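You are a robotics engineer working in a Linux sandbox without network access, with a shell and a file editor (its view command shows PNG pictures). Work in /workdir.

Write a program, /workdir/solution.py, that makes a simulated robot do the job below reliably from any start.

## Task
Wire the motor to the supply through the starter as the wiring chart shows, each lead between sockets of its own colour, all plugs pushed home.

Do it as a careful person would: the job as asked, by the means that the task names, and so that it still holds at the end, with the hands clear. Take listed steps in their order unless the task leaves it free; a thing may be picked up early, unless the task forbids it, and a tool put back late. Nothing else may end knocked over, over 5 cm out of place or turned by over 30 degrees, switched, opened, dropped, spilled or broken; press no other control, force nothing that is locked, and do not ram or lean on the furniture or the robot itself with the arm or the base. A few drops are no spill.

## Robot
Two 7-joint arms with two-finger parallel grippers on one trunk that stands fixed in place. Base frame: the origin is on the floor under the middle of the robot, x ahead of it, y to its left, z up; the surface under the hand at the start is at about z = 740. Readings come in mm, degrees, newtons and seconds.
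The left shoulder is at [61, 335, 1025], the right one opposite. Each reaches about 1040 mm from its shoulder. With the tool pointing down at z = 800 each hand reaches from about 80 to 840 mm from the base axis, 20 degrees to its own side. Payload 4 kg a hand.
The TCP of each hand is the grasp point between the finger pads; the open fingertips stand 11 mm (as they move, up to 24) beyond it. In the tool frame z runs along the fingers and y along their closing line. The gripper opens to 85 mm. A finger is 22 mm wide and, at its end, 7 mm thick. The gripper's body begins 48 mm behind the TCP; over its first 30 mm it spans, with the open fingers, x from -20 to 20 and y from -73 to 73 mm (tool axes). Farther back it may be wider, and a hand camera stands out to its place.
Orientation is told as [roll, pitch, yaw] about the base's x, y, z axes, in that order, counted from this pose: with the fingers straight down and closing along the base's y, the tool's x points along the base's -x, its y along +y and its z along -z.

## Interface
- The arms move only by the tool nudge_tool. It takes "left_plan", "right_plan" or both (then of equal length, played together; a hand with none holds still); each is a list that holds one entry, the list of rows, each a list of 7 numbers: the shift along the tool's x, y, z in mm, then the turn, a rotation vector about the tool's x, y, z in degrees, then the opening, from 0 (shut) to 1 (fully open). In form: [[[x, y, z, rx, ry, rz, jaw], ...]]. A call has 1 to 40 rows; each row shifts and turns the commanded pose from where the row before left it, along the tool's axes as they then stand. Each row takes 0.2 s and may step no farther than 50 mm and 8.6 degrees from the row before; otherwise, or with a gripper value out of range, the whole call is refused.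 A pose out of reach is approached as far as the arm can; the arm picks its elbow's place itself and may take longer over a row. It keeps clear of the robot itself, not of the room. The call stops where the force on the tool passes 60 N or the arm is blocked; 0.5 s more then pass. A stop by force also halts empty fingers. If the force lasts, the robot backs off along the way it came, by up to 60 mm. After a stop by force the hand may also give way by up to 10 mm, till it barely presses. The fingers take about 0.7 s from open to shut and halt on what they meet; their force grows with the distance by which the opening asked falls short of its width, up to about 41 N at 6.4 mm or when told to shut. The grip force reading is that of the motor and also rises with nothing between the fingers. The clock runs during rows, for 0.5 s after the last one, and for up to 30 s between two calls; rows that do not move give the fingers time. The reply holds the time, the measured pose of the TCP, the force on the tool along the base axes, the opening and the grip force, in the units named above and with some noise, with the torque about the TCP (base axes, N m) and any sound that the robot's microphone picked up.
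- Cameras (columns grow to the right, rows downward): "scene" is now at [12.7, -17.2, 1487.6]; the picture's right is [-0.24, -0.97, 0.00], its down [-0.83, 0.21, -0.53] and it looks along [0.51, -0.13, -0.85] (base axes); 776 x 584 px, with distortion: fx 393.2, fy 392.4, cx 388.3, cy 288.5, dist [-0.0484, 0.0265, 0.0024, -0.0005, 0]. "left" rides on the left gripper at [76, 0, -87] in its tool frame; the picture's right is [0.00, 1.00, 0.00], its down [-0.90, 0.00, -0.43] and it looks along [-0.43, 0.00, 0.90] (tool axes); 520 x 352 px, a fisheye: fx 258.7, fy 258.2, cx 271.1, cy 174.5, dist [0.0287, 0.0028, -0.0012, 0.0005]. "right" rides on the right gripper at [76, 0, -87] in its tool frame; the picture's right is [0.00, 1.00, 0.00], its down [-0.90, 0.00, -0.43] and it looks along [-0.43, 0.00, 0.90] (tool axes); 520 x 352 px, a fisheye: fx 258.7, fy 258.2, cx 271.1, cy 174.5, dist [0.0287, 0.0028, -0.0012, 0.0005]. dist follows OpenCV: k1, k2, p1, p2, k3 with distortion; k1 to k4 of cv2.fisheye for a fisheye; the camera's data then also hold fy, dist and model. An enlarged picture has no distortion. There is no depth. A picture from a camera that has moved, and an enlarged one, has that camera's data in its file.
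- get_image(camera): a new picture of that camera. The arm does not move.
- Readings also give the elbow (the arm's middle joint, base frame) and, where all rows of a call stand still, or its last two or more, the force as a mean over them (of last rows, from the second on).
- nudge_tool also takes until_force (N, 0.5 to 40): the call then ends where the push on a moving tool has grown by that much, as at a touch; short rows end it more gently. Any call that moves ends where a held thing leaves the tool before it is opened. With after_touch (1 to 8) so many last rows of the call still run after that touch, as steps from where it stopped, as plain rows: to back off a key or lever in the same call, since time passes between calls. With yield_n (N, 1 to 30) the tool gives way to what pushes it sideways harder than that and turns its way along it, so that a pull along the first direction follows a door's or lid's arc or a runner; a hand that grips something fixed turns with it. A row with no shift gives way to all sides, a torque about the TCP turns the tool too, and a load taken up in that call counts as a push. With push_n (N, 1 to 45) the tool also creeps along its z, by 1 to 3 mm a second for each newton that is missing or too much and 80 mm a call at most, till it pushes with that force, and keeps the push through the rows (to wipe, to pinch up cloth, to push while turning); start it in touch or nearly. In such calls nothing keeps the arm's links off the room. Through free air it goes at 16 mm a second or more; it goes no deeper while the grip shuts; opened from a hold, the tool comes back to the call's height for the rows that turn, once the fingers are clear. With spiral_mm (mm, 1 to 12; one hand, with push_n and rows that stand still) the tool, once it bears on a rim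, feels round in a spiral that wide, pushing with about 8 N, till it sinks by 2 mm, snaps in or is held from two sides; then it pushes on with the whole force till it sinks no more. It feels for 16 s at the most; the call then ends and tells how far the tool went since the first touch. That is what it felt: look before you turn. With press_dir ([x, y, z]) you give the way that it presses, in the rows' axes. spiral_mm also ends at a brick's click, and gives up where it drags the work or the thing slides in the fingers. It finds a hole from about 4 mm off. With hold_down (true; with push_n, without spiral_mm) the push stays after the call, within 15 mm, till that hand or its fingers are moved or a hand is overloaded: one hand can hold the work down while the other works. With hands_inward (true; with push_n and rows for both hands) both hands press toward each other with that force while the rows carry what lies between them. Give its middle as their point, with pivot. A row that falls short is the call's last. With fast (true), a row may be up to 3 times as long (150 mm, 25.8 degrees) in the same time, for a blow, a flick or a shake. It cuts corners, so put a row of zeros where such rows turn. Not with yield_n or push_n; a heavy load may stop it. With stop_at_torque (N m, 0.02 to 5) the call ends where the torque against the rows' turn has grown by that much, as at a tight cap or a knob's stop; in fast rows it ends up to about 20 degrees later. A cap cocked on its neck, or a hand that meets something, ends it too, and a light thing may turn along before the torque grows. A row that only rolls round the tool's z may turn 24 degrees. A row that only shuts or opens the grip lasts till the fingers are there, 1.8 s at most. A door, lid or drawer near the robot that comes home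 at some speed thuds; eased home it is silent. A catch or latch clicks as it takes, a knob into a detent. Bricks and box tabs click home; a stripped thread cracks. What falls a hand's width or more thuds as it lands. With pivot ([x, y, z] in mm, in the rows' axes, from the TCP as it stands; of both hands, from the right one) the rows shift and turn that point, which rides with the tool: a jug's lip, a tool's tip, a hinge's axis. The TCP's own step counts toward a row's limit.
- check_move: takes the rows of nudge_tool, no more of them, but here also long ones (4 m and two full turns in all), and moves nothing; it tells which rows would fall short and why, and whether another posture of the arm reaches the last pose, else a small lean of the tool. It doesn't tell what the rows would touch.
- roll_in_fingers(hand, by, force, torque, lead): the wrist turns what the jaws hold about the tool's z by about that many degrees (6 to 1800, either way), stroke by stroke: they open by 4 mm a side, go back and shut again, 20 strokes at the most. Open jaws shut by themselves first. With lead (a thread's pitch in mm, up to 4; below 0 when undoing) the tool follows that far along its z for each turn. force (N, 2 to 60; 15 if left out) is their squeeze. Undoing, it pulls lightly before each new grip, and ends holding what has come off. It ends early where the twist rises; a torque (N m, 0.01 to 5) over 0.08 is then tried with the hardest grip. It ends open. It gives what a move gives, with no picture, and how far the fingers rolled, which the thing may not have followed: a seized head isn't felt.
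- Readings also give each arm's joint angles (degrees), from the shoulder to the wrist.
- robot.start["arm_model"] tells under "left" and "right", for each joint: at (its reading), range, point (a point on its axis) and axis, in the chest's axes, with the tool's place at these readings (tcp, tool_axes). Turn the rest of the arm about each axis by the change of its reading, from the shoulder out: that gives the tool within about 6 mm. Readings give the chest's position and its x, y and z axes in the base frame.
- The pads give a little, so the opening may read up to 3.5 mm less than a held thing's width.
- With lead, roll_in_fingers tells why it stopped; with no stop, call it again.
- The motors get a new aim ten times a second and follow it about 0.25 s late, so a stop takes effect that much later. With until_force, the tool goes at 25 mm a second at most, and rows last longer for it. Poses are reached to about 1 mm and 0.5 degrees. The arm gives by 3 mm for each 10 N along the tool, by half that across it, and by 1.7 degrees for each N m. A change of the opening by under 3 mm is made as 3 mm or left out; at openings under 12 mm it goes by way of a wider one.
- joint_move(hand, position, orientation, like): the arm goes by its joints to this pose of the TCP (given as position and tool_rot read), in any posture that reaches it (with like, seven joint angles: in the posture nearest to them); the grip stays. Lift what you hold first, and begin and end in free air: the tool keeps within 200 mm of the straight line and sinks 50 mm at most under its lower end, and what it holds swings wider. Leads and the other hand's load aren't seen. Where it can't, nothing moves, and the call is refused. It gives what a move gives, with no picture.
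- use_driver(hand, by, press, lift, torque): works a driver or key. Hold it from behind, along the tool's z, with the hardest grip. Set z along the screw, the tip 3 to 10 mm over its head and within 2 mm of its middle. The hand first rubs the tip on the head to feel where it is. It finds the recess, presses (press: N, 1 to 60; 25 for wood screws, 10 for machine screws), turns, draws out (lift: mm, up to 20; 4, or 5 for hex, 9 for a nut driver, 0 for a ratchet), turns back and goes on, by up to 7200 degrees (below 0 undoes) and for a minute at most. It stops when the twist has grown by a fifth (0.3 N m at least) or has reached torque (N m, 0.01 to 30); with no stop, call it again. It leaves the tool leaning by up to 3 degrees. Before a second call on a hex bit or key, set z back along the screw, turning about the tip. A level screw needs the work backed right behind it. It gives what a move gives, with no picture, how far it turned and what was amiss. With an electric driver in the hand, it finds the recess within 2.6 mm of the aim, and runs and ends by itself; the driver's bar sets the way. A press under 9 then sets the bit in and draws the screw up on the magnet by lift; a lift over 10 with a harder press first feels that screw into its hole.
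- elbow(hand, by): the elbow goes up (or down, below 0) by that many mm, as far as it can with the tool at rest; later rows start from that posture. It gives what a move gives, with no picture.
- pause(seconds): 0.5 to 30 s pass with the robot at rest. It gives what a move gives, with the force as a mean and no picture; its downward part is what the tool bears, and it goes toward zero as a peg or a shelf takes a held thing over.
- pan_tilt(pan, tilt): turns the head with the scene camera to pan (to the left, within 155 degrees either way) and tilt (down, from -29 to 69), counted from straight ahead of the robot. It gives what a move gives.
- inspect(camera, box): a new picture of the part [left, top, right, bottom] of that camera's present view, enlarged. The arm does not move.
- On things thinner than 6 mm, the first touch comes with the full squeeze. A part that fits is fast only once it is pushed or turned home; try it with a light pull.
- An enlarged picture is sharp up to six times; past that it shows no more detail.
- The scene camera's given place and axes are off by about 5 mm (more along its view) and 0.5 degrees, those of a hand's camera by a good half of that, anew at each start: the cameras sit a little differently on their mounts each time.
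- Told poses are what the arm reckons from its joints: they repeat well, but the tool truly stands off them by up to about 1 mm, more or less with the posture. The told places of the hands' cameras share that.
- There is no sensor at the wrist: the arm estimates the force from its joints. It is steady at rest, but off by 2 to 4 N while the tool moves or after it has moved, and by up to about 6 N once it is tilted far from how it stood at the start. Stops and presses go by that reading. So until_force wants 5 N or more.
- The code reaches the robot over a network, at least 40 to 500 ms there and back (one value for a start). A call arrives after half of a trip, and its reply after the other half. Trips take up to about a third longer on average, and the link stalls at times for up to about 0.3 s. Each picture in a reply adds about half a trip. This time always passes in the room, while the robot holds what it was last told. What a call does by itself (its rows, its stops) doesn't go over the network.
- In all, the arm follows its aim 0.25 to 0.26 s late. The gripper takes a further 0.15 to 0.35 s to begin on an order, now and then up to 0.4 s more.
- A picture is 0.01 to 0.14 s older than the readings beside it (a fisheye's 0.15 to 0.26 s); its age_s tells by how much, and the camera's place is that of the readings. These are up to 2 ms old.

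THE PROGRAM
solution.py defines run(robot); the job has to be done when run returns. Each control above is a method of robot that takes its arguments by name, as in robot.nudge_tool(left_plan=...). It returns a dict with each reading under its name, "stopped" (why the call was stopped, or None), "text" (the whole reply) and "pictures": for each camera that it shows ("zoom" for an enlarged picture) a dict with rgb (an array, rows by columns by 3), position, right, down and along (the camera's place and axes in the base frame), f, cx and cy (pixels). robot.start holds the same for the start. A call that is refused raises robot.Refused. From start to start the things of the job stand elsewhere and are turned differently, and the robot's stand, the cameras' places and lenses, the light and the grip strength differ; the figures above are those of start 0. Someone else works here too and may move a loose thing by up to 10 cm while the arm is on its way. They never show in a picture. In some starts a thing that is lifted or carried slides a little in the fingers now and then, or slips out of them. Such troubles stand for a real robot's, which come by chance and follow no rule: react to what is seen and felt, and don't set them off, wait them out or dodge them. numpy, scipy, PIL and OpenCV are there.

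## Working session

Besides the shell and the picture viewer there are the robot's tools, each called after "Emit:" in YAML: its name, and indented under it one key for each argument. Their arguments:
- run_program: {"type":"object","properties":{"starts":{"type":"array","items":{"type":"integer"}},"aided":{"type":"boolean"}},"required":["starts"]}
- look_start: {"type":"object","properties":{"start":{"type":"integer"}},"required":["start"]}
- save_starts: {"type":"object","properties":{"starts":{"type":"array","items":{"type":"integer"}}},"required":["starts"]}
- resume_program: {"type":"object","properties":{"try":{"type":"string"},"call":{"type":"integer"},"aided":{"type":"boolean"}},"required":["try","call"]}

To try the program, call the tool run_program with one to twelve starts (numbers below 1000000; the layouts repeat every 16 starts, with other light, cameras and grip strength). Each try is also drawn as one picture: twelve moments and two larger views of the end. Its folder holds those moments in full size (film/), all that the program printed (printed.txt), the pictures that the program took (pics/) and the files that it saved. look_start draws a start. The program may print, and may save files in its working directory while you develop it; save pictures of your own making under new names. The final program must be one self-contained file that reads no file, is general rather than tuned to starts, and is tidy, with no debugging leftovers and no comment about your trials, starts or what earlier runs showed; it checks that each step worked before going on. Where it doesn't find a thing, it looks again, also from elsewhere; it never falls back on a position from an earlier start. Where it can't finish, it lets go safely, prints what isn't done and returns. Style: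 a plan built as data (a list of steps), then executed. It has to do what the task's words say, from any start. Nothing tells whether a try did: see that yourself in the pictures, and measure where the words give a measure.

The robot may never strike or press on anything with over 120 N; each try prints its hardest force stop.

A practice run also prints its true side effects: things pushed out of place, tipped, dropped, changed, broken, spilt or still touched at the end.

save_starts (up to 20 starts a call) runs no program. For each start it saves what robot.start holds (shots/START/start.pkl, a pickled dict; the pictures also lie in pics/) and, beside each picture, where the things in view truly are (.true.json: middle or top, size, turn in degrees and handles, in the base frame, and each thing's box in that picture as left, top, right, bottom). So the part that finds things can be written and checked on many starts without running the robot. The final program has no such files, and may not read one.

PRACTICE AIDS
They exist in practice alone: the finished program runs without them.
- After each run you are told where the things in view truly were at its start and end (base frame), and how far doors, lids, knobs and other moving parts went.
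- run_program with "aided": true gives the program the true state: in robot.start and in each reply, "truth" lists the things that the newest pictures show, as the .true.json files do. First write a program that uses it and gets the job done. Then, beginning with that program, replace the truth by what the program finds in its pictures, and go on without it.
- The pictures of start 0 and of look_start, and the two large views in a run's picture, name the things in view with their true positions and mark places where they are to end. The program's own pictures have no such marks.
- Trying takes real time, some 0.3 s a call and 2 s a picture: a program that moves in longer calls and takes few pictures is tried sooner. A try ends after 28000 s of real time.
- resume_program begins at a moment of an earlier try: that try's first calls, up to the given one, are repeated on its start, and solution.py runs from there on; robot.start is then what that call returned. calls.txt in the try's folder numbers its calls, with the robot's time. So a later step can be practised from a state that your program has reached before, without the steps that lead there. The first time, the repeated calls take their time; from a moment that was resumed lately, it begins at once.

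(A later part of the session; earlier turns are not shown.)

Emit:
run_program:
  starts: [60,61,62,63,64,65,66,67,68,69,70,71]

```text
start 60: the program ran to its end; ended at 1076 s after 722 calls; force stops 0; side effects: none; picture: runs/030_start60/film.png
truly, at the start (base frame, mm): yellow lead middle [466.0, 119.0, 745.0]; yellow plug middle [581.0, 108.0, 747.0], turned -105.0 degrees; yellow plug middle [569.0, 64.0, 747.0], turned -108.0 degrees; green lead middle [426.0, 382.0, 743.0]; green plug middle [542.0, 393.0, 747.0], turned -95.0 degrees; green plug middle [538.0, 348.0, 747.0], turned -95.0 degrees; red lead middle [428.0, -124.0, 743.0]; red plug middle [541.0, -96.0, 747.0], turned -87.0 degrees; red plug middle [544.0, -141.0, 747.0], turned -87.0 degrees; blue lead middle [411.0, 279.0, 743.0]; blue plug middle [527.0, 296.0, 747.0], turned -93.0 degrees; blue plug middle [525.0, 250.0, 747.0], turned -93.0 degrees; black lead middle [441.0, -354.0, 743.0]; black plug middle [528.0, -276.0, 747.0], turned -59.0 degrees; black plug middle [551.0, -316.0, 747.0], turned -59.0 degrees; yellow lead middle [421.0, -201.0, 743.0]
truly, at the end (base frame, mm): yellow lead middle [512.0, 242.0, 764.0]; yellow plug middle [607.0, 352.0, 785.0], turned -90.0 degrees; yellow plug middle [606.0, 136.0, 785.0], turned -90.0 degrees; green lead middle [508.0, 206.0, 773.0]; green plug middle [606.0, 316.0, 785.0], turned -90.0 degrees; green plug middle [606.0, 100.0, 785.0], turned -90.0 degrees; red lead middle [500.0, -181.0, 778.0]; red plug middle [606.0, -260.0, 785.0], turned -90.0 degrees; red plug middle [606.0, -116.0, 785.0], turned 90.0 degrees; blue lead middle [513.0, 136.0, 765.0]; blue plug middle [605.0, 244.0,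 785.0], turned 90.0 degrees; blue plug middle [606.0, 28.0, 785.0], turned -90.0 degrees; black lead middle [526.0, 99.0, 778.0]; black plug middle [606.0, -8.0, 785.0], turned -90.0 degrees; black plug middle [607.0, 208.0, 785.0], turned -90.0 degrees; yellow lead middle [513.0, -117.0, 765.0]
All eight leads are plugged in and home.

start 61: the program ran to its end; ended at 923 s after 663 calls; force stops 0; side effects: none; picture: runs/030_start61/film.png
truly, at the start (base frame, mm): yellow lead middle [567.0, 40.0, 743.0]; yellow plug middle [684.0, 50.0, 747.0], turned -96.0 degrees; yellow plug middle [679.0, 5.0, 747.0], turned -96.0 degrees; green lead middle [593.0, 417.0, 743.0]; green plug middle [709.0, 402.0, 747.0], turned -108.0 degrees; green plug middle [695.0, 359.0, 747.0], turned -108.0 degrees; red lead middle [537.0, -119.0, 743.0]; red plug middle [653.0, -118.0, 747.0], turned -98.0 degrees; red plug middle [646.0, -162.0, 747.0], turned -103.0 degrees; blue lead middle [508.0, 264.0, 743.0]; blue plug middle [625.0, 274.0, 747.0], turned -96.0 degrees; blue plug middle [620.0, 229.0, 747.0], turned -96.0 degrees; black lead middle [440.0, -292.0, 743.0]; black plug middle [556.0, -304.0, 747.0], turned -107.0 degrees; black plug middle [542.0, -348.0, 747.0], turned -107.0 degrees; yellow lead middle [542.0, -205.0, 743.0]
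truly, at the end (base frame, mm): yellow lead middle [615.0, 198.0, 764.0]; yellow plug middle [706.0, 86.0, 785.0], turned -90.0 degrees; yellow plug middle [707.0, 302.0, 785.0], turned 90.0 degrees; green lead middle [609.0, 150.0, 773.0]; green plug middle [707.0, 266.0, 785.0], turned -90.0 degrees; green plug middle [705.0, 50.0, 785.0], turned -90.0 degrees; red lead middle [613.0, 126.0, 776.0]; red plug middle [705.0, 14.0, 785.0], turned -90.0 degrees; red plug middle [706.0, 230.0, 785.0], turned 89.0 degrees; blue lead middle [624.0, 85.0, 778.0]; blue plug middle [705.0, -22.0, 785.0], turned 91.0 degrees; blue plug middle [707.0, 194.0, 785.0], turned -90.0 degrees; black lead middle [614.0, 54.0, 793.0]; black plug middle [706.0, -58.0, 785.0], turned -90.0 degrees; black plug middle [706.0, 158.0, 785.0], turned 91.0 degrees; yellow lead middle [599.0, -166.0, 764.0]
All eight leads are plugged in and home.

start 62: the program ran to its end; ended at 1309 s after 921 calls; force stops 0; side effects: none; picture: runs/030_start62/film.png
truly, at the start (base frame, mm): yellow lead middle [564.0, -143.0, 744.0]; yellow plug middle [676.0, -104.0, 747.0], turned -80.0 degrees; yellow plug middle [680.0, -149.0, 747.0], turned -80.0 degrees; green lead middle [538.0, 207.0, 743.0]; green plug middle [648.0, 246.0, 747.0], turned -81.0 degrees; green plug middle [655.0, 201.0, 747.0], turned -81.0 degrees; red lead middle [572.0, -296.0, 743.0]; red plug middle [689.0, -273.0, 747.0], turned -88.0 degrees; red plug middle [684.0, -319.0, 747.0], turned -89.0 degrees; blue lead middle [512.0, 74.0, 743.0]; blue plug middle [621.0, 112.0, 747.0], turned -83.0 degrees; blue plug middle [629.0, 67.0, 747.0], turned -82.0 degrees; black lead middle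 [551.0, -522.0, 743.0]; black plug middle [666.0, -499.0, 747.0], turned -90.0 degrees; black plug middle [666.0, -545.0, 747.0], turned -90.0 degrees; yellow lead middle [497.0, -327.0, 745.0]
truly, at the end (base frame, mm): yellow lead middle [600.0, -228.0, 744.0]; yellow plug middle [676.0, -143.0, 747.0], turned 143.0 degrees; yellow plug middle [691.0, -165.0, 749.0], turned 117.0 degrees; green lead middle [613.0, 4.0, 788.0]; green plug middle [706.0, -100.0, 785.0], turned 89.0 degrees; green plug middle [706.0, 116.0, 785.0], turned -90.0 degrees; red lead middle [611.0, -24.0, 772.0]; red plug middle [706.0, -136.0, 785.0], turned -90.0 degrees; red plug middle [706.0, 80.0, 785.0], turned 90.0 degrees; blue lead middle [614.0, -68.0, 774.0]; blue plug middle [706.0, -172.0, 785.0], turned 89.0 degrees; blue plug middle [706.0, 44.0, 785.0], turned -90.0 degrees; black lead middle [611.0, -104.0, 784.0]; black plug middle [706.0, -208.0, 785.0], turned 89.0 degrees; black plug middle [706.0, 8.0, 785.0], turned -90.0 degrees; yellow lead middle [599.0, -315.0, 764.0]
e way of the fingers; looking again
L1 to 1: there is no room for the fingers at the yellow plug; looking again
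L1 to 1: there is no room for the fingers at the yellow plug; looking again
L1 to 1: there is no room for the fingers at the yellow plug; looking again
L1 to 1: something is in the way of the fingers; looking again
L1 to 1: there is no room for the fingers at the yellow plug; looking again
L1 to 1: there is no room for the fingers at the yellow plug; looking again
L1 to 1: there is no room for the fingers at the yellow plug; looking again
L1 to 1: there is no room for the fingers at the yellow plug; looking again
L1 to 1: there is no room for the fingers at the yellow plug; looking again
L1 to 1: there is no room for the fingers at the yellow plug; looking again
L1 to 1: there is no room for the fingers at the yellow plug; looking again
L1 to 1: there is no room for the fingers at the yellow plug; looking again
Not done: connect L1 1: L1 and 1 could not be joined
L3 to 5: something is in the way of the fingers; looking again
L3 to 5: something is in the way of the fingers; looking again
L3 to 5: something is in the way of the fingers; looking again
L3 to 5: something is in the way of the fingers; looking again
L3 to 5: something is in the way of the fingers; looking again
L3 to 5: something is in the way of the fingers; looking again
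L3 to 5: something is in the way of the fingers; looking again
L1 to 1: the yellow plug is not where it was seen; looking again
L1 to 1: the yellow plug is not where it was seen; looking again
L1 to 1: the yellow plug was missed; looking again
L1 to 1: no yellow lead is seen that can be taken; looking again
L1 to 1: no yellow lead is seen that can be taken; looking again
L1 to 1: no yellow lead is seen that can be taken; looking again
L1 to 1: no yellow lead is seen that can be taken; looking again
L1 to 1: no yellow lead is seen that can be taken; looking again
L1 to 1: no yellow lead is seen that can be taken; looking again
L1 to 1: no yellow lead is seen that can be taken; looking again
L1 to 1: no yellow lead is seen that can be taken; looking again
L1 to 1: no yellow lead is seen that can be taken; looking again
L1 to 1: no yellow lead is seen that can be taken; looking again
L1 to 1: no yellow lead is seen that can be taken; looking again
Not done: connect L1 1: L1 and 1 could not be joined
Not done: check L1: no plug is seen in socket L1
Not done: check 1: no plug is seen in socket 1
No plug is home in: L1, 1

start 63: the program ran to its end; ended at 1046 s after 708 calls; force stops 0; side effects: none; picture: runs/030_start63/film.png
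truly, at the start (base frame, mm): yellow lead middle [396.0, -118.0, 743.0]; yellow plug middle [510.0, -93.0, 747.0], turned -89.0 degrees; yellow plug middle [511.0, -139.0, 747.0], turned -89.0 degrees; green lead middle [439.0, 156.0, 744.0]; green plug middle [539.0, 214.0, 747.0], turned -70.0 degrees; green plug middle [556.0, 175.0, 747.0], turned -73.0 degrees; red lead middle [384.0, -324.0, 743.0]; red plug middle [488.0, -272.0, 747.0], turned -74.0 degrees; red plug middle [500.0, -316.0, 747.0], turned -74.0 degrees; blue lead middle [434.0, 102.0, 744.0]; blue plug middle [549.0, 101.0, 747.0], turned -102.0 degrees; blue plug middle [545.0, 71.0, 747.0], turned -94.0 degrees; black lead middle [473.0, -506.0, 743.0]; black plug middle [588.0, -486.0, 747.0], turned -91.0 degrees; black plug middle [587.0, -532.0, 747.0], turned -91.0 degrees; yellow lead middle [431.0, -438.0, 743.0]
truly, at the end (base frame, mm): yellow lead middle [514.0, 47.0, 765.0]; yellow plug middle [606.0, -64.0, 785.0], turned -90.0 degrees; yellow plug middle [606.0, 152.0, 785.0], turned 89.0 degrees; green lead middle [509.0, 7.0, 771.0]; green plug middle [606.0, 116.0, 785.0], turned -90.0 degrees; green plug middle [606.0, -100.0, 785.0], turned -90.0 degrees; red lead middle [498.0, -383.0, 771.0]; red plug middle [606.0, -316.0, 785.0], turned -90.0 degrees; red plug middle [606.0, -460.0, 785.0], turned -90.0 degrees; blue lead middle [514.0, -67.0, 766.0]; blue plug middle [606.0, -172.0, 785.0], turned 90.0 degrees; blue plug middle [606.0, 44.0, 785.0], turned -90.0 degrees; black lead middle [507.0, -99.0, 772.0]; black plug middle [606.0, 8.0, 785.0], turned -90.0 degrees; black plug middle [605.0, -208.0, 785.0], turned -90.0 degrees; yellow lead middle [499.0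, -316.0, 764.0]
All eight leads are plugged in and home.

start 64: the program ran to its end; ended at 972 s after 689 calls; force stops 0; side effects: none; picture: runs/030_start64/film.png
truly, at the start (base frame, mm): yellow lead middle [395.0, -134.0, 743.0]; yellow plug middle [502.0, -87.0, 747.0], turned -77.0 degrees; yellow plug middle [512.0, -132.0, 747.0], turned -77.0 degrees; green lead middle [513.0, 175.0, 743.0]; green plug middle [596.0, 255.0, 747.0], turned -54.0 degrees; green plug middle [623.0, 218.0, 747.0], turned -54.0 degrees; red lead middle [352.0, -344.0, 743.0]; red plug middle [459.0, -297.0, 747.0], turned -77.0 degrees; red plug middle [469.0, -342.0, 747.0], turned -77.0 degrees; blue lead middle [371.0, 44.0, 743.0]; blue plug middle [477.0, 94.0, 747.0], turned -76.0 degrees; blue plug middle [487.0, 50.0, 747.0], turned -76.0 degrees; black lead middle [280.0, -471.0, 743.0]; black plug middle [397.0, -470.0, 747.0], turned -100.0 degrees; black plug middle [388.0, -515.0, 747.0], turned -100.0 degrees; yellow lead middle [411.0, -430.0, 743.0]
truly, at the end (base frame, mm): yellow lead middle [463.0, 47.0, 765.0]; yellow plug middle [556.0, -64.0, 785.0], turned -90.0 degrees; yellow plug middle [555.0, 152.0, 785.0], turned 90.0 degrees; green lead middle [458.0, 10.0, 772.0]; green plug middle [557.0, 116.0, 785.0], turned -90.0 degrees; green plug middle [556.0, -100.0, 785.0], turned -90.0 degrees; red lead middle [449.0, -388.0, 764.0]; red plug middle [556.0, -316.0, 785.0], turned -90.0 degrees; red plug middle [556.0, -460.0, 785.0], turned -90.0 degrees; blue lead middle [463.0, -68.0, 769.0]; blue plug middle [556.0, -172.0, 785.0], turned 90.0 degrees; blue plug middle [556.0, 44.0, 785.0], turned -90.0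 degrees; black lead middle [459.0, -98.0, 775.0]; black plug middle [556.0, -208.0, 785.0], turned 90.0 degrees; black plug middle [556.0, 8.0, 785.0], turned 90.0 degrees; yellow lead middle [455.0, -309.0, 759.0]
All eight leads are plugged in and home.

start 65: the program ran to its end; ended at 1148 s after 718 calls; force stops 0; side effects: none; picture: runs/030_start65/film.png
truly, at the start (base frame, mm): yellow lead middle [449.0, -92.0, 743.0]; yellow plug middle [550.0, -33.0, 747.0], turned -71.0 degrees; yellow plug middle [565.0, -76.0, 747.0], turned -71.0 degrees; green lead middle [414.0, 229.0, 743.0]; green plug middle [530.0, 244.0, 747.0], turned -94.0 degrees; green plug middle [527.0, 198.0, 747.0], turned -94.0 degrees; red lead middle [487.0, -272.0, 743.0]; red plug middle [596.0, -233.0, 747.0], turned -81.0 degrees; red plug middle [603.0, -278.0, 747.0], turned -81.0 degrees; blue lead middle [442.0, 111.0, 743.0]; blue plug middle [556.0, 134.0, 747.0], turned -90.0 degrees; blue plug middle [556.0, 88.0, 747.0], turned -90.0 degrees; black lead middle [389.0, -447.0, 743.0]; black plug middle [499.0, -407.0, 747.0], turned -81.0 degrees; black plug middle [506.0, -452.0, 747.0], turned -81.0 degrees; yellow lead middle [473.0, -374.0, 743.0]
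truly, at the end (base frame, mm): yellow lead middle [564.0, 98.0, 768.0]; yellow plug middle [656.0, -14.0, 785.0], turned -90.0 degrees; yellow plug middle [656.0, 202.0, 785.0], turned 90.0 degrees; green lead middle [560.0, 60.0, 777.0]; green plug middle [656.0, -50.0, 785.0], turned -90.0 degrees; green plug middle [656.0, 166.0, 785.0], turned 90.0 degrees; red lead middle [552.0, -344.0, 774.0]; red plug middle [656.0, -410.0, 785.0], turned 89.0 degrees; red plug middle [656.0, -266.0, 785.0], turned -90.0 degrees; blue lead middle [559.0, -13.0, 766.0]; blue plug middle [655.0, 94.0, 785.0], turned -90.0 degrees; blue plug middle [655.0, -122.0, 785.0], turned -90.0 degrees; black lead middle [560.0, -51.0, 768.0]; black plug middle [656.0, 58.0, 785.0], turned -90.0 degrees; black plug middle [656.0, -158.0, 785.0], turned -90.0 degrees; yellow lead middle [555.0, -258.0, 761.0]
All eight leads are plugged in and home.

start 66: the program ran to its end; ended at 992 s after 704 calls; force stops 0; side effects: none; picture: runs/030_start66/film.png
truly, at the start (base frame, mm): yellow lead middle [409.0, -42.0, 743.0]; yellow plug middle [518.0, 1.0, 747.0], turned -80.0 degrees; yellow plug middle [526.0, -44.0, 747.0], turned -80.0 degrees; green lead middle [384.0, 319.0, 743.0]; green plug middle [496.0, 285.0, 747.0], turned -118.0 degrees; green plug middle [474.0, 244.0, 747.0], turned -118.0 degrees; red lead middle [401.0, -211.0, 743.0]; red plug middle [516.0, -192.0, 747.0], turned -92.0 degrees; red plug middle [514.0, -238.0, 747.0], turned -92.0 degrees; blue lead middle [379.0, 234.0, 743.0]; blue plug middle [483.0, 181.0, 747.0], turned -128.0 degrees; blue plug middle [454.0, 144.0, 747.0], turned -127.0 degrees; black lead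 middle [331.0, -377.0, 743.0]; black plug middle [446.0, -357.0, 747.0], turned -92.0 degrees; black plug middle [445.0, -403.0, 747.0], turned -91.0 degrees; yellow lead middle [473.0, -338.0, 743.0]
truly, at the end (base frame, mm): yellow lead middle [511.0, 144.0, 764.0]; yellow plug middle [605.0, 252.0, 785.0], turned -90.0 degrees; yellow plug middle [606.0, 36.0, 785.0], turned -90.0 degrees; green lead middle [508.0, 106.0, 772.0]; green plug middle [606.0, 216.0, 785.0], turned -90.0 degrees; green plug middle [605.0, 0.0, 785.0], turned -90.0 degrees; red lead middle [497.0, -284.0, 775.0]; red plug middle [606.0, -216.0, 785.0], turned -90.0 degrees; red plug middle [606.0, -360.0, 785.0], turned -90.0 degrees; blue lead middle [513.0, 33.0, 766.0]; blue plug middle [606.0, -72.0, 785.0], turned 90.0 degrees; blue plug middle [605.0, 144.0, 785.0], turned -90.0 degrees; black lead middle [508.0, 1.0, 773.0]; black plug middle [606.0, 108.0, 785.0], turned -90.0 degrees; black plug middle [605.0, -108.0, 785.0], turned -90.0 degrees; yellow lead middle [502.0, -212.0, 768.0]
All eight leads are plugged in and home.

start 67: the program ran to its end; ended at 1244 s after 683 calls; force stops 0; side effects: none; picture: runs/030_start67/film.png
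truly, at the start (base frame, mm): yellow lead middle [461.0, -121.0, 743.0]; yellow plug middle [577.0, -106.0, 747.0], turned -94.0 degrees; yellow plug middle [574.0, -152.0, 747.0], turned -94.0 degrees; green lead middle [454.0, 196.0, 743.0]; green plug middle [568.0, 219.0, 747.0], turned -90.0 degrees; green plug middle [568.0, 173.0, 747.0], turned -90.0 degrees; red lead middle [457.0, -298.0, 744.0]; red plug middle [573.0, -295.0, 747.0], turned -98.0 degrees; red plug middle [566.0, -340.0, 747.0], turned -99.0 degrees; blue lead middle [374.0, 91.0, 743.0]; blue plug middle [490.0, 81.0, 747.0], turned -106.0 degrees; blue plug middle [478.0, 37.0, 747.0], turned -106.0 degrees; black lead middle [470.0, -490.0, 743.0]; black plug middle [587.0, -494.0, 747.0], turned -103.0 degrees; black plug middle [576.0, -539.0, 747.0], turned -103.0 degrees; yellow lead middle [518.0, -381.0, 743.0]
truly, at the end (base frame, mm): yellow lead middle [564.0, 47.0, 765.0]; yellow plug middle [656.0, -64.0, 785.0], turned -90.0 degrees; yellow plug middle [656.0, 152.0, 785.0], turned 90.0 degrees; green lead middle [560.0, 11.0, 781.0]; green plug middle [656.0, -100.0, 785.0], turned -90.0 degrees; green plug middle [656.0, 116.0, 785.0], turned 90.0 degrees; red lead middle [558.0, -28.0, 771.0]; red plug middle [656.0, 80.0, 785.0], turned -90.0 degrees; red plug middle [656.0, -136.0, 785.0], turned -90.0 degrees; blue lead middle [561.0, -67.0, 773.0]; blue plug middle [656.0, -172.0, 785.0], turned 90.0 degrees; blue plug middle [656.0, 44.0, 785.0], turned -90.0 degrees; black lead middle [557.0, -101.0, 774.0]; black plug middle [655.0, 8.0, 785.0], turned -90.0 degrees; black plug middle [655.0, -208.0, 785.0], turned -90.0 degrees; yellow lead middle [550.0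, -318.0, 764.0]
All eight leads are plugged in and home.

start 68: the program ran to its end; ended at 1045 s after 666 calls; force stops 0; side effects: none; picture: runs/030_start68/film.png
truly, at the start (base frame, mm): yellow lead middle [404.0, -10.0, 743.0]; yellow plug middle [516.0, 25.0, 747.0], turned -84.0 degrees; yellow plug middle [521.0, -21.0, 747.0], turned -84.0 degrees; green lead middle [406.0, 286.0, 744.0]; green plug middle [511.0, 337.0, 747.0], turned -73.0 degrees; green plug middle [522.0, 294.0, 747.0], turned -78.0 degrees; red lead middle [376.0, -249.0, 744.0]; red plug middle [481.0, -197.0, 747.0], turned -74.0 degrees; red plug middle [493.0, -241.0, 747.0], turned -74.0 degrees; blue lead middle [424.0, 241.0, 744.0]; blue plug middle [538.0, 211.0, 747.0], turned -112.0 degrees; blue plug middle [517.0, 172.0, 747.0], turned -117.0 degrees; black lead middle [499.0, -420.0, 743.0]; black plug middle [609.0, -458.0, 747.0], turned -120.0 degrees; black plug middle [586.0, -498.0, 747.0], turned -120.0 degrees; yellow lead middle [295.0, -281.0, 743.0]
truly, at the end (base frame, mm): yellow lead middle [461.0, 144.0, 764.0]; yellow plug middle [555.0, 252.0, 785.0], turned -90.0 degrees; yellow plug middle [556.0, 36.0, 785.0], turned -90.0 degrees; green lead middle [457.0, 107.0, 774.0]; green plug middle [555.0, 216.0, 785.0], turned -90.0 degrees; green plug middle [556.0, 0.0, 785.0], turned -90.0 degrees; red lead middle [452.0, -293.0, 772.0]; red plug middle [555.0, -360.0, 785.0], turned 90.0 degrees; red plug middle [556.0, -216.0, 785.0], turned -90.0 degrees; blue lead middle [461.0, 39.0, 765.0]; blue plug middle [556.0, 144.0, 785.0], turned -90.0 degrees; blue plug middle [556.0, -72.0, 785.0], turned -90.0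 degrees; black lead middle [461.0, -4.0, 781.0]; black plug middle [556.0, -108.0, 785.0], turned 90.0 degrees; black plug middle [556.0, 108.0, 785.0], turned -90.0 degrees; yellow lead middle [453.0, -211.0, 770.0]
All eight leads are plugged in and home.

start 69: the program ran to its end; ended at 1061 s after 738 calls; force stops 0; side effects: none; picture: runs/030_start69/film.png
truly, at the start (base frame, mm): yellow lead middle [384.0, 15.0, 743.0]; yellow plug middle [496.0, 48.0, 747.0], turned -85.0 degrees; yellow plug middle [500.0, 2.0, 747.0], turned -85.0 degrees; green lead middle [342.0, 334.0, 743.0]; green plug middle [459.0, 342.0, 747.0], turned -97.0 degrees; green plug middle [453.0, 297.0, 747.0], turned -97.0 degrees; red lead middle [391.0, -129.0, 743.0]; red plug middle [506.0, -114.0, 747.0], turned -94.0 degrees; red plug middle [503.0, -160.0, 747.0], turned -94.0 degrees; blue lead middle [249.0, 144.0, 741.0]; blue plug middle [358.0, 185.0, 747.0], turned -80.0 degrees; blue plug middle [365.0, 140.0, 747.0], turned -83.0 degrees; black lead middle [379.0, -416.0, 743.0]; black plug middle [472.0, -346.0, 747.0], turned -64.0 degrees; black plug middle [492.0, -387.0, 747.0], turned -64.0 degrees; yellow lead middle [384.0, -314.0, 743.0]
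truly, at the end (base frame, mm): yellow lead middle [464.0, 198.0, 769.0]; yellow plug middle [556.0, 86.0, 785.0], turned -90.0 degrees; yellow plug middle [556.0, 302.0, 785.0], turned 89.0 degrees; green lead middle [461.0, 152.0, 780.0]; green plug middle [556.0, 50.0, 785.0], turned 90.0 degrees; green plug middle [556.0, 266.0, 785.0], turned -90.0 degrees; red lead middle [450.0, -231.0, 774.0]; red plug middle [556.0, -310.0, 785.0], turned -90.0 degrees; red plug middle [556.0, -166.0, 785.0], turned 89.0 degrees; blue lead middle [471.0, 91.0, 778.0]; blue plug middle [556.0, -22.0, 785.0], turned -90.0 degrees; blue plug middle [556.0, 194.0, 785.0], turned 90.0 degrees; black lead middle [457.0, 55.0, 779.0]; black plug middle [556.0, 158.0, 785.0], turned -90.0 degrees; black plug middle [556.0, -58.0, 785.0], turned -90.0 degrees; yellow lead middle [463.0, -167.0, 765.0]
2 to U: the plug slipped out of the fingers; looking again
2 to U: the plug slipped out of the fingers; looking again
6 to W: the plug slipped out of the fingers; looking again
All eight leads are plugged in and home.

start 70: the program ran to its end; ended at 980 s after 695 calls; force stops 0; side effects: none; picture: runs/030_start70/film.png
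truly, at the start (base frame, mm): yellow lead middle [452.0, -113.0, 743.0]; yellow plug middle [540.0, -36.0, 747.0], turned -60.0 degrees; yellow plug middle [563.0, -76.0, 747.0], turned -60.0 degrees; green lead middle [435.0, 239.0, 743.0]; green plug middle [549.0, 266.0, 747.0], turned -88.0 degrees; green plug middle [551.0, 220.0, 747.0], turned -88.0 degrees; red lead middle [501.0, -244.0, 743.0]; red plug middle [614.0, -217.0, 747.0], turned -88.0 degrees; red plug middle [616.0, -263.0, 747.0], turned -88.0 degrees; blue lead middle [421.0, 141.0, 743.0]; blue plug middle [535.0, 166.0, 747.0], turned -89.0 degrees; blue plug middle [536.0, 120.0, 747.0], turned -89.0 degrees; black lead middle [455.0, -480.0, 743.0]; black plug middle [552.0, -415.0, 747.0], turned -68.0 degrees; black plug middle [570.0, -458.0, 747.0], turned -68.0 degrees; yellow lead middle [411.0, -374.0, 743.0]
truly, at the end (base frame, mm): yellow lead middle [562.0, 94.0, 764.0]; yellow plug middle [656.0, 202.0, 785.0], turned -90.0 degrees; yellow plug middle [656.0, -14.0, 785.0], turned -90.0 degrees; green lead middle [558.0, 55.0, 771.0]; green plug middle [656.0, 166.0, 785.0], turned -90.0 degrees; green plug middle [656.0, -50.0, 785.0], turned -90.0 degrees; red lead middle [549.0, -334.0, 768.0]; red plug middle [656.0, -266.0, 785.0], turned -90.0 degrees; red plug middle [656.0, -410.0, 785.0], turned -90.0 degrees; blue lead middle [562.0, -17.0, 767.0]; blue plug middle [655.0, -122.0, 785.0], turned 90.0 degrees; blue plug middle [656.0, 94.0, 785.0], turned -90.0 degrees; black lead middle [558.0, -50.0, 773.0]; black plug middle [656.0, 58.0, 785.0], turned -90.0 degrees; black plug middle [656.0, -158.0, 785.0], turned -90.0 degrees; yellow lead middle [554.0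, -259.0, 762.0]
All eight leads are plugged in and home.

start 71: the program ran to its end; ended at 976 s after 713 calls; force stops 0; side effects: none; picture: runs/030_start71/film.png
truly, at the start (base frame, mm): yellow lead middle [505.0, -92.0, 743.0]; yellow plug middle [622.0, -86.0, 747.0], turned -98.0 degrees; yellow plug middle [615.0, -131.0, 747.0], turned -98.0 degrees; green lead middle [410.0, 149.0, 743.0]; green plug middle [515.0, 199.0, 747.0], turned -76.0 degrees; green plug middle [527.0, 155.0, 747.0], turned -76.0 degrees; red lead middle [437.0, -270.0, 743.0]; red plug middle [553.0, -277.0, 747.0], turned -104.0 degrees; red plug middle [542.0, -321.0, 747.0], turned -104.0 degrees; blue lead middle [420.0, 62.0, 743.0]; blue plug middle [531.0, 99.0, 747.0], turned -83.0 degrees; blue plug middle [537.0, 53.0, 747.0], turned -83.0 degrees; black lead middle [528.0, -566.0, 743.0]; black plug middle [626.0, -502.0, 747.0], turned -68.0 degrees; black plug middle [643.0, -545.0, 747.0], turned -68.0 degrees; yellow lead middle [517.0, -360.0, 743.0]
truly, at the end (base frame, mm): yellow lead middle [564.0, 47.0, 764.0]; yellow plug middle [656.0, -64.0, 785.0], turned -90.0 degrees; yellow plug middle [656.0, 152.0, 785.0], turned 90.0 degrees; green lead middle [559.0, 6.0, 771.0]; green plug middle [656.0, 116.0, 785.0], turned -90.0 degrees; green plug middle [656.0, -100.0, 785.0], turned -90.0 degrees; red lead middle [559.0, -28.0, 770.0]; red plug middle [656.0, 80.0, 785.0], turned -90.0 degrees; red plug middle [655.0, -136.0, 785.0], turned -90.0 degrees; blue lead middle [561.0, -67.0, 767.0]; blue plug middle [655.0, -172.0, 785.0], turned 90.0 degrees; blue plug middle [656.0, 44.0, 785.0], turned -90.0 degrees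; black lead middle [558.0, -100.0, 772.0]; black plug middle [655.0, 8.0, 785.0], turned -90.0 degrees; black plug middle [656.0, -208.0, 785.0], turned -90.0 degrees; yellow lead middle [549.0, -316.0, 764.0]
All eight leads are plugged in and home.
```

```bash
cd /workdir; ls; ls runs/030_start62; ls runs/030_start62/pics | head -50; wc -l src/*.py solution.py; cat runs/030_start62/printed.txt
```

```text
__pycache__
dev
pics
runs
shots
solution.py
src
start0
tmp
calls.txt
film
film.png
pics
printed.txt
solution.py
000_left.json
000_left.png
000_right.json
000_right.png
000_scene.json
000_scene.png
005_scene.json
005_scene.png
006_zoom.json
006_zoom.png
007_zoom.json
007_zoom.png
008_zoom.json
008_zoom.png
012_left.json
012_left.png
015_left.json
015_left.png
019_left.json
019_left.png
022_left.json
022_left.png
026_left.json
026_left.png
031_right.json
031_right.png
034_right.json
034_right.png
038_right.json
038_right.png
041_right.json
041_right.png
045_right.json
045_right.png
047_zoom.json
047_zoom.png
048_zoom.json
048_zoom.png
049_zoom.json
049_zoom.png
054_zoom.json
054_zoom.png
072_zoom.json
072_zoom.png
073_zoom.json
073_zoom.png
074_zoom.json
074_zoom.png
079_zoom.json
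079_zoom.png
   252 src/p1.py
   210 src/p2.py
   351 src/p3.py
   363 src/p4.py
    25 src/p5.py
  1176 solution.py
  2377 total
4 to V: the green plug has slid in the fingers; looking again
L1 to 1: something is in the way of the fingers; looking again
L1 to 1: there is no room for the fingers at the yellow plug; looking again
L1 to 1: there is no room for the fingers at the yellow plug; looking again
L1 to 1: there is no room for the fingers at the yellow plug; looking again
L1 to 1: something is in the way of the fingers; looking again
L1 to 1: there is no room for the fingers at the yellow plug; looking again
L1 to 1: there is no room for the fingers at the yellow plug; looking again
L1 to 1: there is no room for the fingers at the yellow plug; looking again
L1 to 1: there is no room for the fingers at the yellow plug; looking again
L1 to 1: there is no room for the fingers at the yellow plug; looking again
L1 to 1: there is no room for the fingers at the yellow plug; looking again
L1 to 1: there is no room for the fingers at the yellow plug; looking again
L1 to 1: there is no room for the fingers at the yellow plug; looking again
Not done: connect L1 1: L1 and 1 could not be joined
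L3 to 5: something is in the way of the fingers; looking again
L3 to 5: something is in the way of the fingers; looking again
L3 to 5: something is in the way of the fingers; looking again
L3 to 5: something is in the way of the fingers; looking again
L3 to 5: something is in the way of the fingers; looking again
L3 to 5: something is in the way of the fingers; looking again
L3 to 5: something is in the way of the fingers; looking again
L1 to 1: the yellow plug is not where it was seen; looking again
L1 to 1: the yellow plug is not where it was seen; looking again
L1 to 1: the yellow plug was missed; looking again
L1 to 1: no yellow lead is seen that can be taken; looking again
L1 to 1: no yellow lead is seen that can be taken; looking again
L1 to 1: no yellow lead is seen that can be taken; looking again
L1 to 1: no yellow lead is seen that can be taken; looking again
L1 to 1: no yellow lead is seen that can be taken; looking again
L1 to 1: no yellow lead is seen that can be taken; looking again
L1 to 1: no yellow lead is seen that can be taken; looking again
L1 to 1: no yellow lead is seen that can be taken; looking again
L1 to 1: no yellow lead is seen that can be taken; looking again
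L1 to 1: no yellow lead is seen that can be taken; looking again
L1 to 1: no yellow lead is seen that can be taken; looking again
Not done: connect L1 1: L1 and 1 could not be joined
Not done: check L1: no plug is seen in socket L1
Not done: check 1: no plug is seen in socket 1
No plug is home in: L1, 1
```

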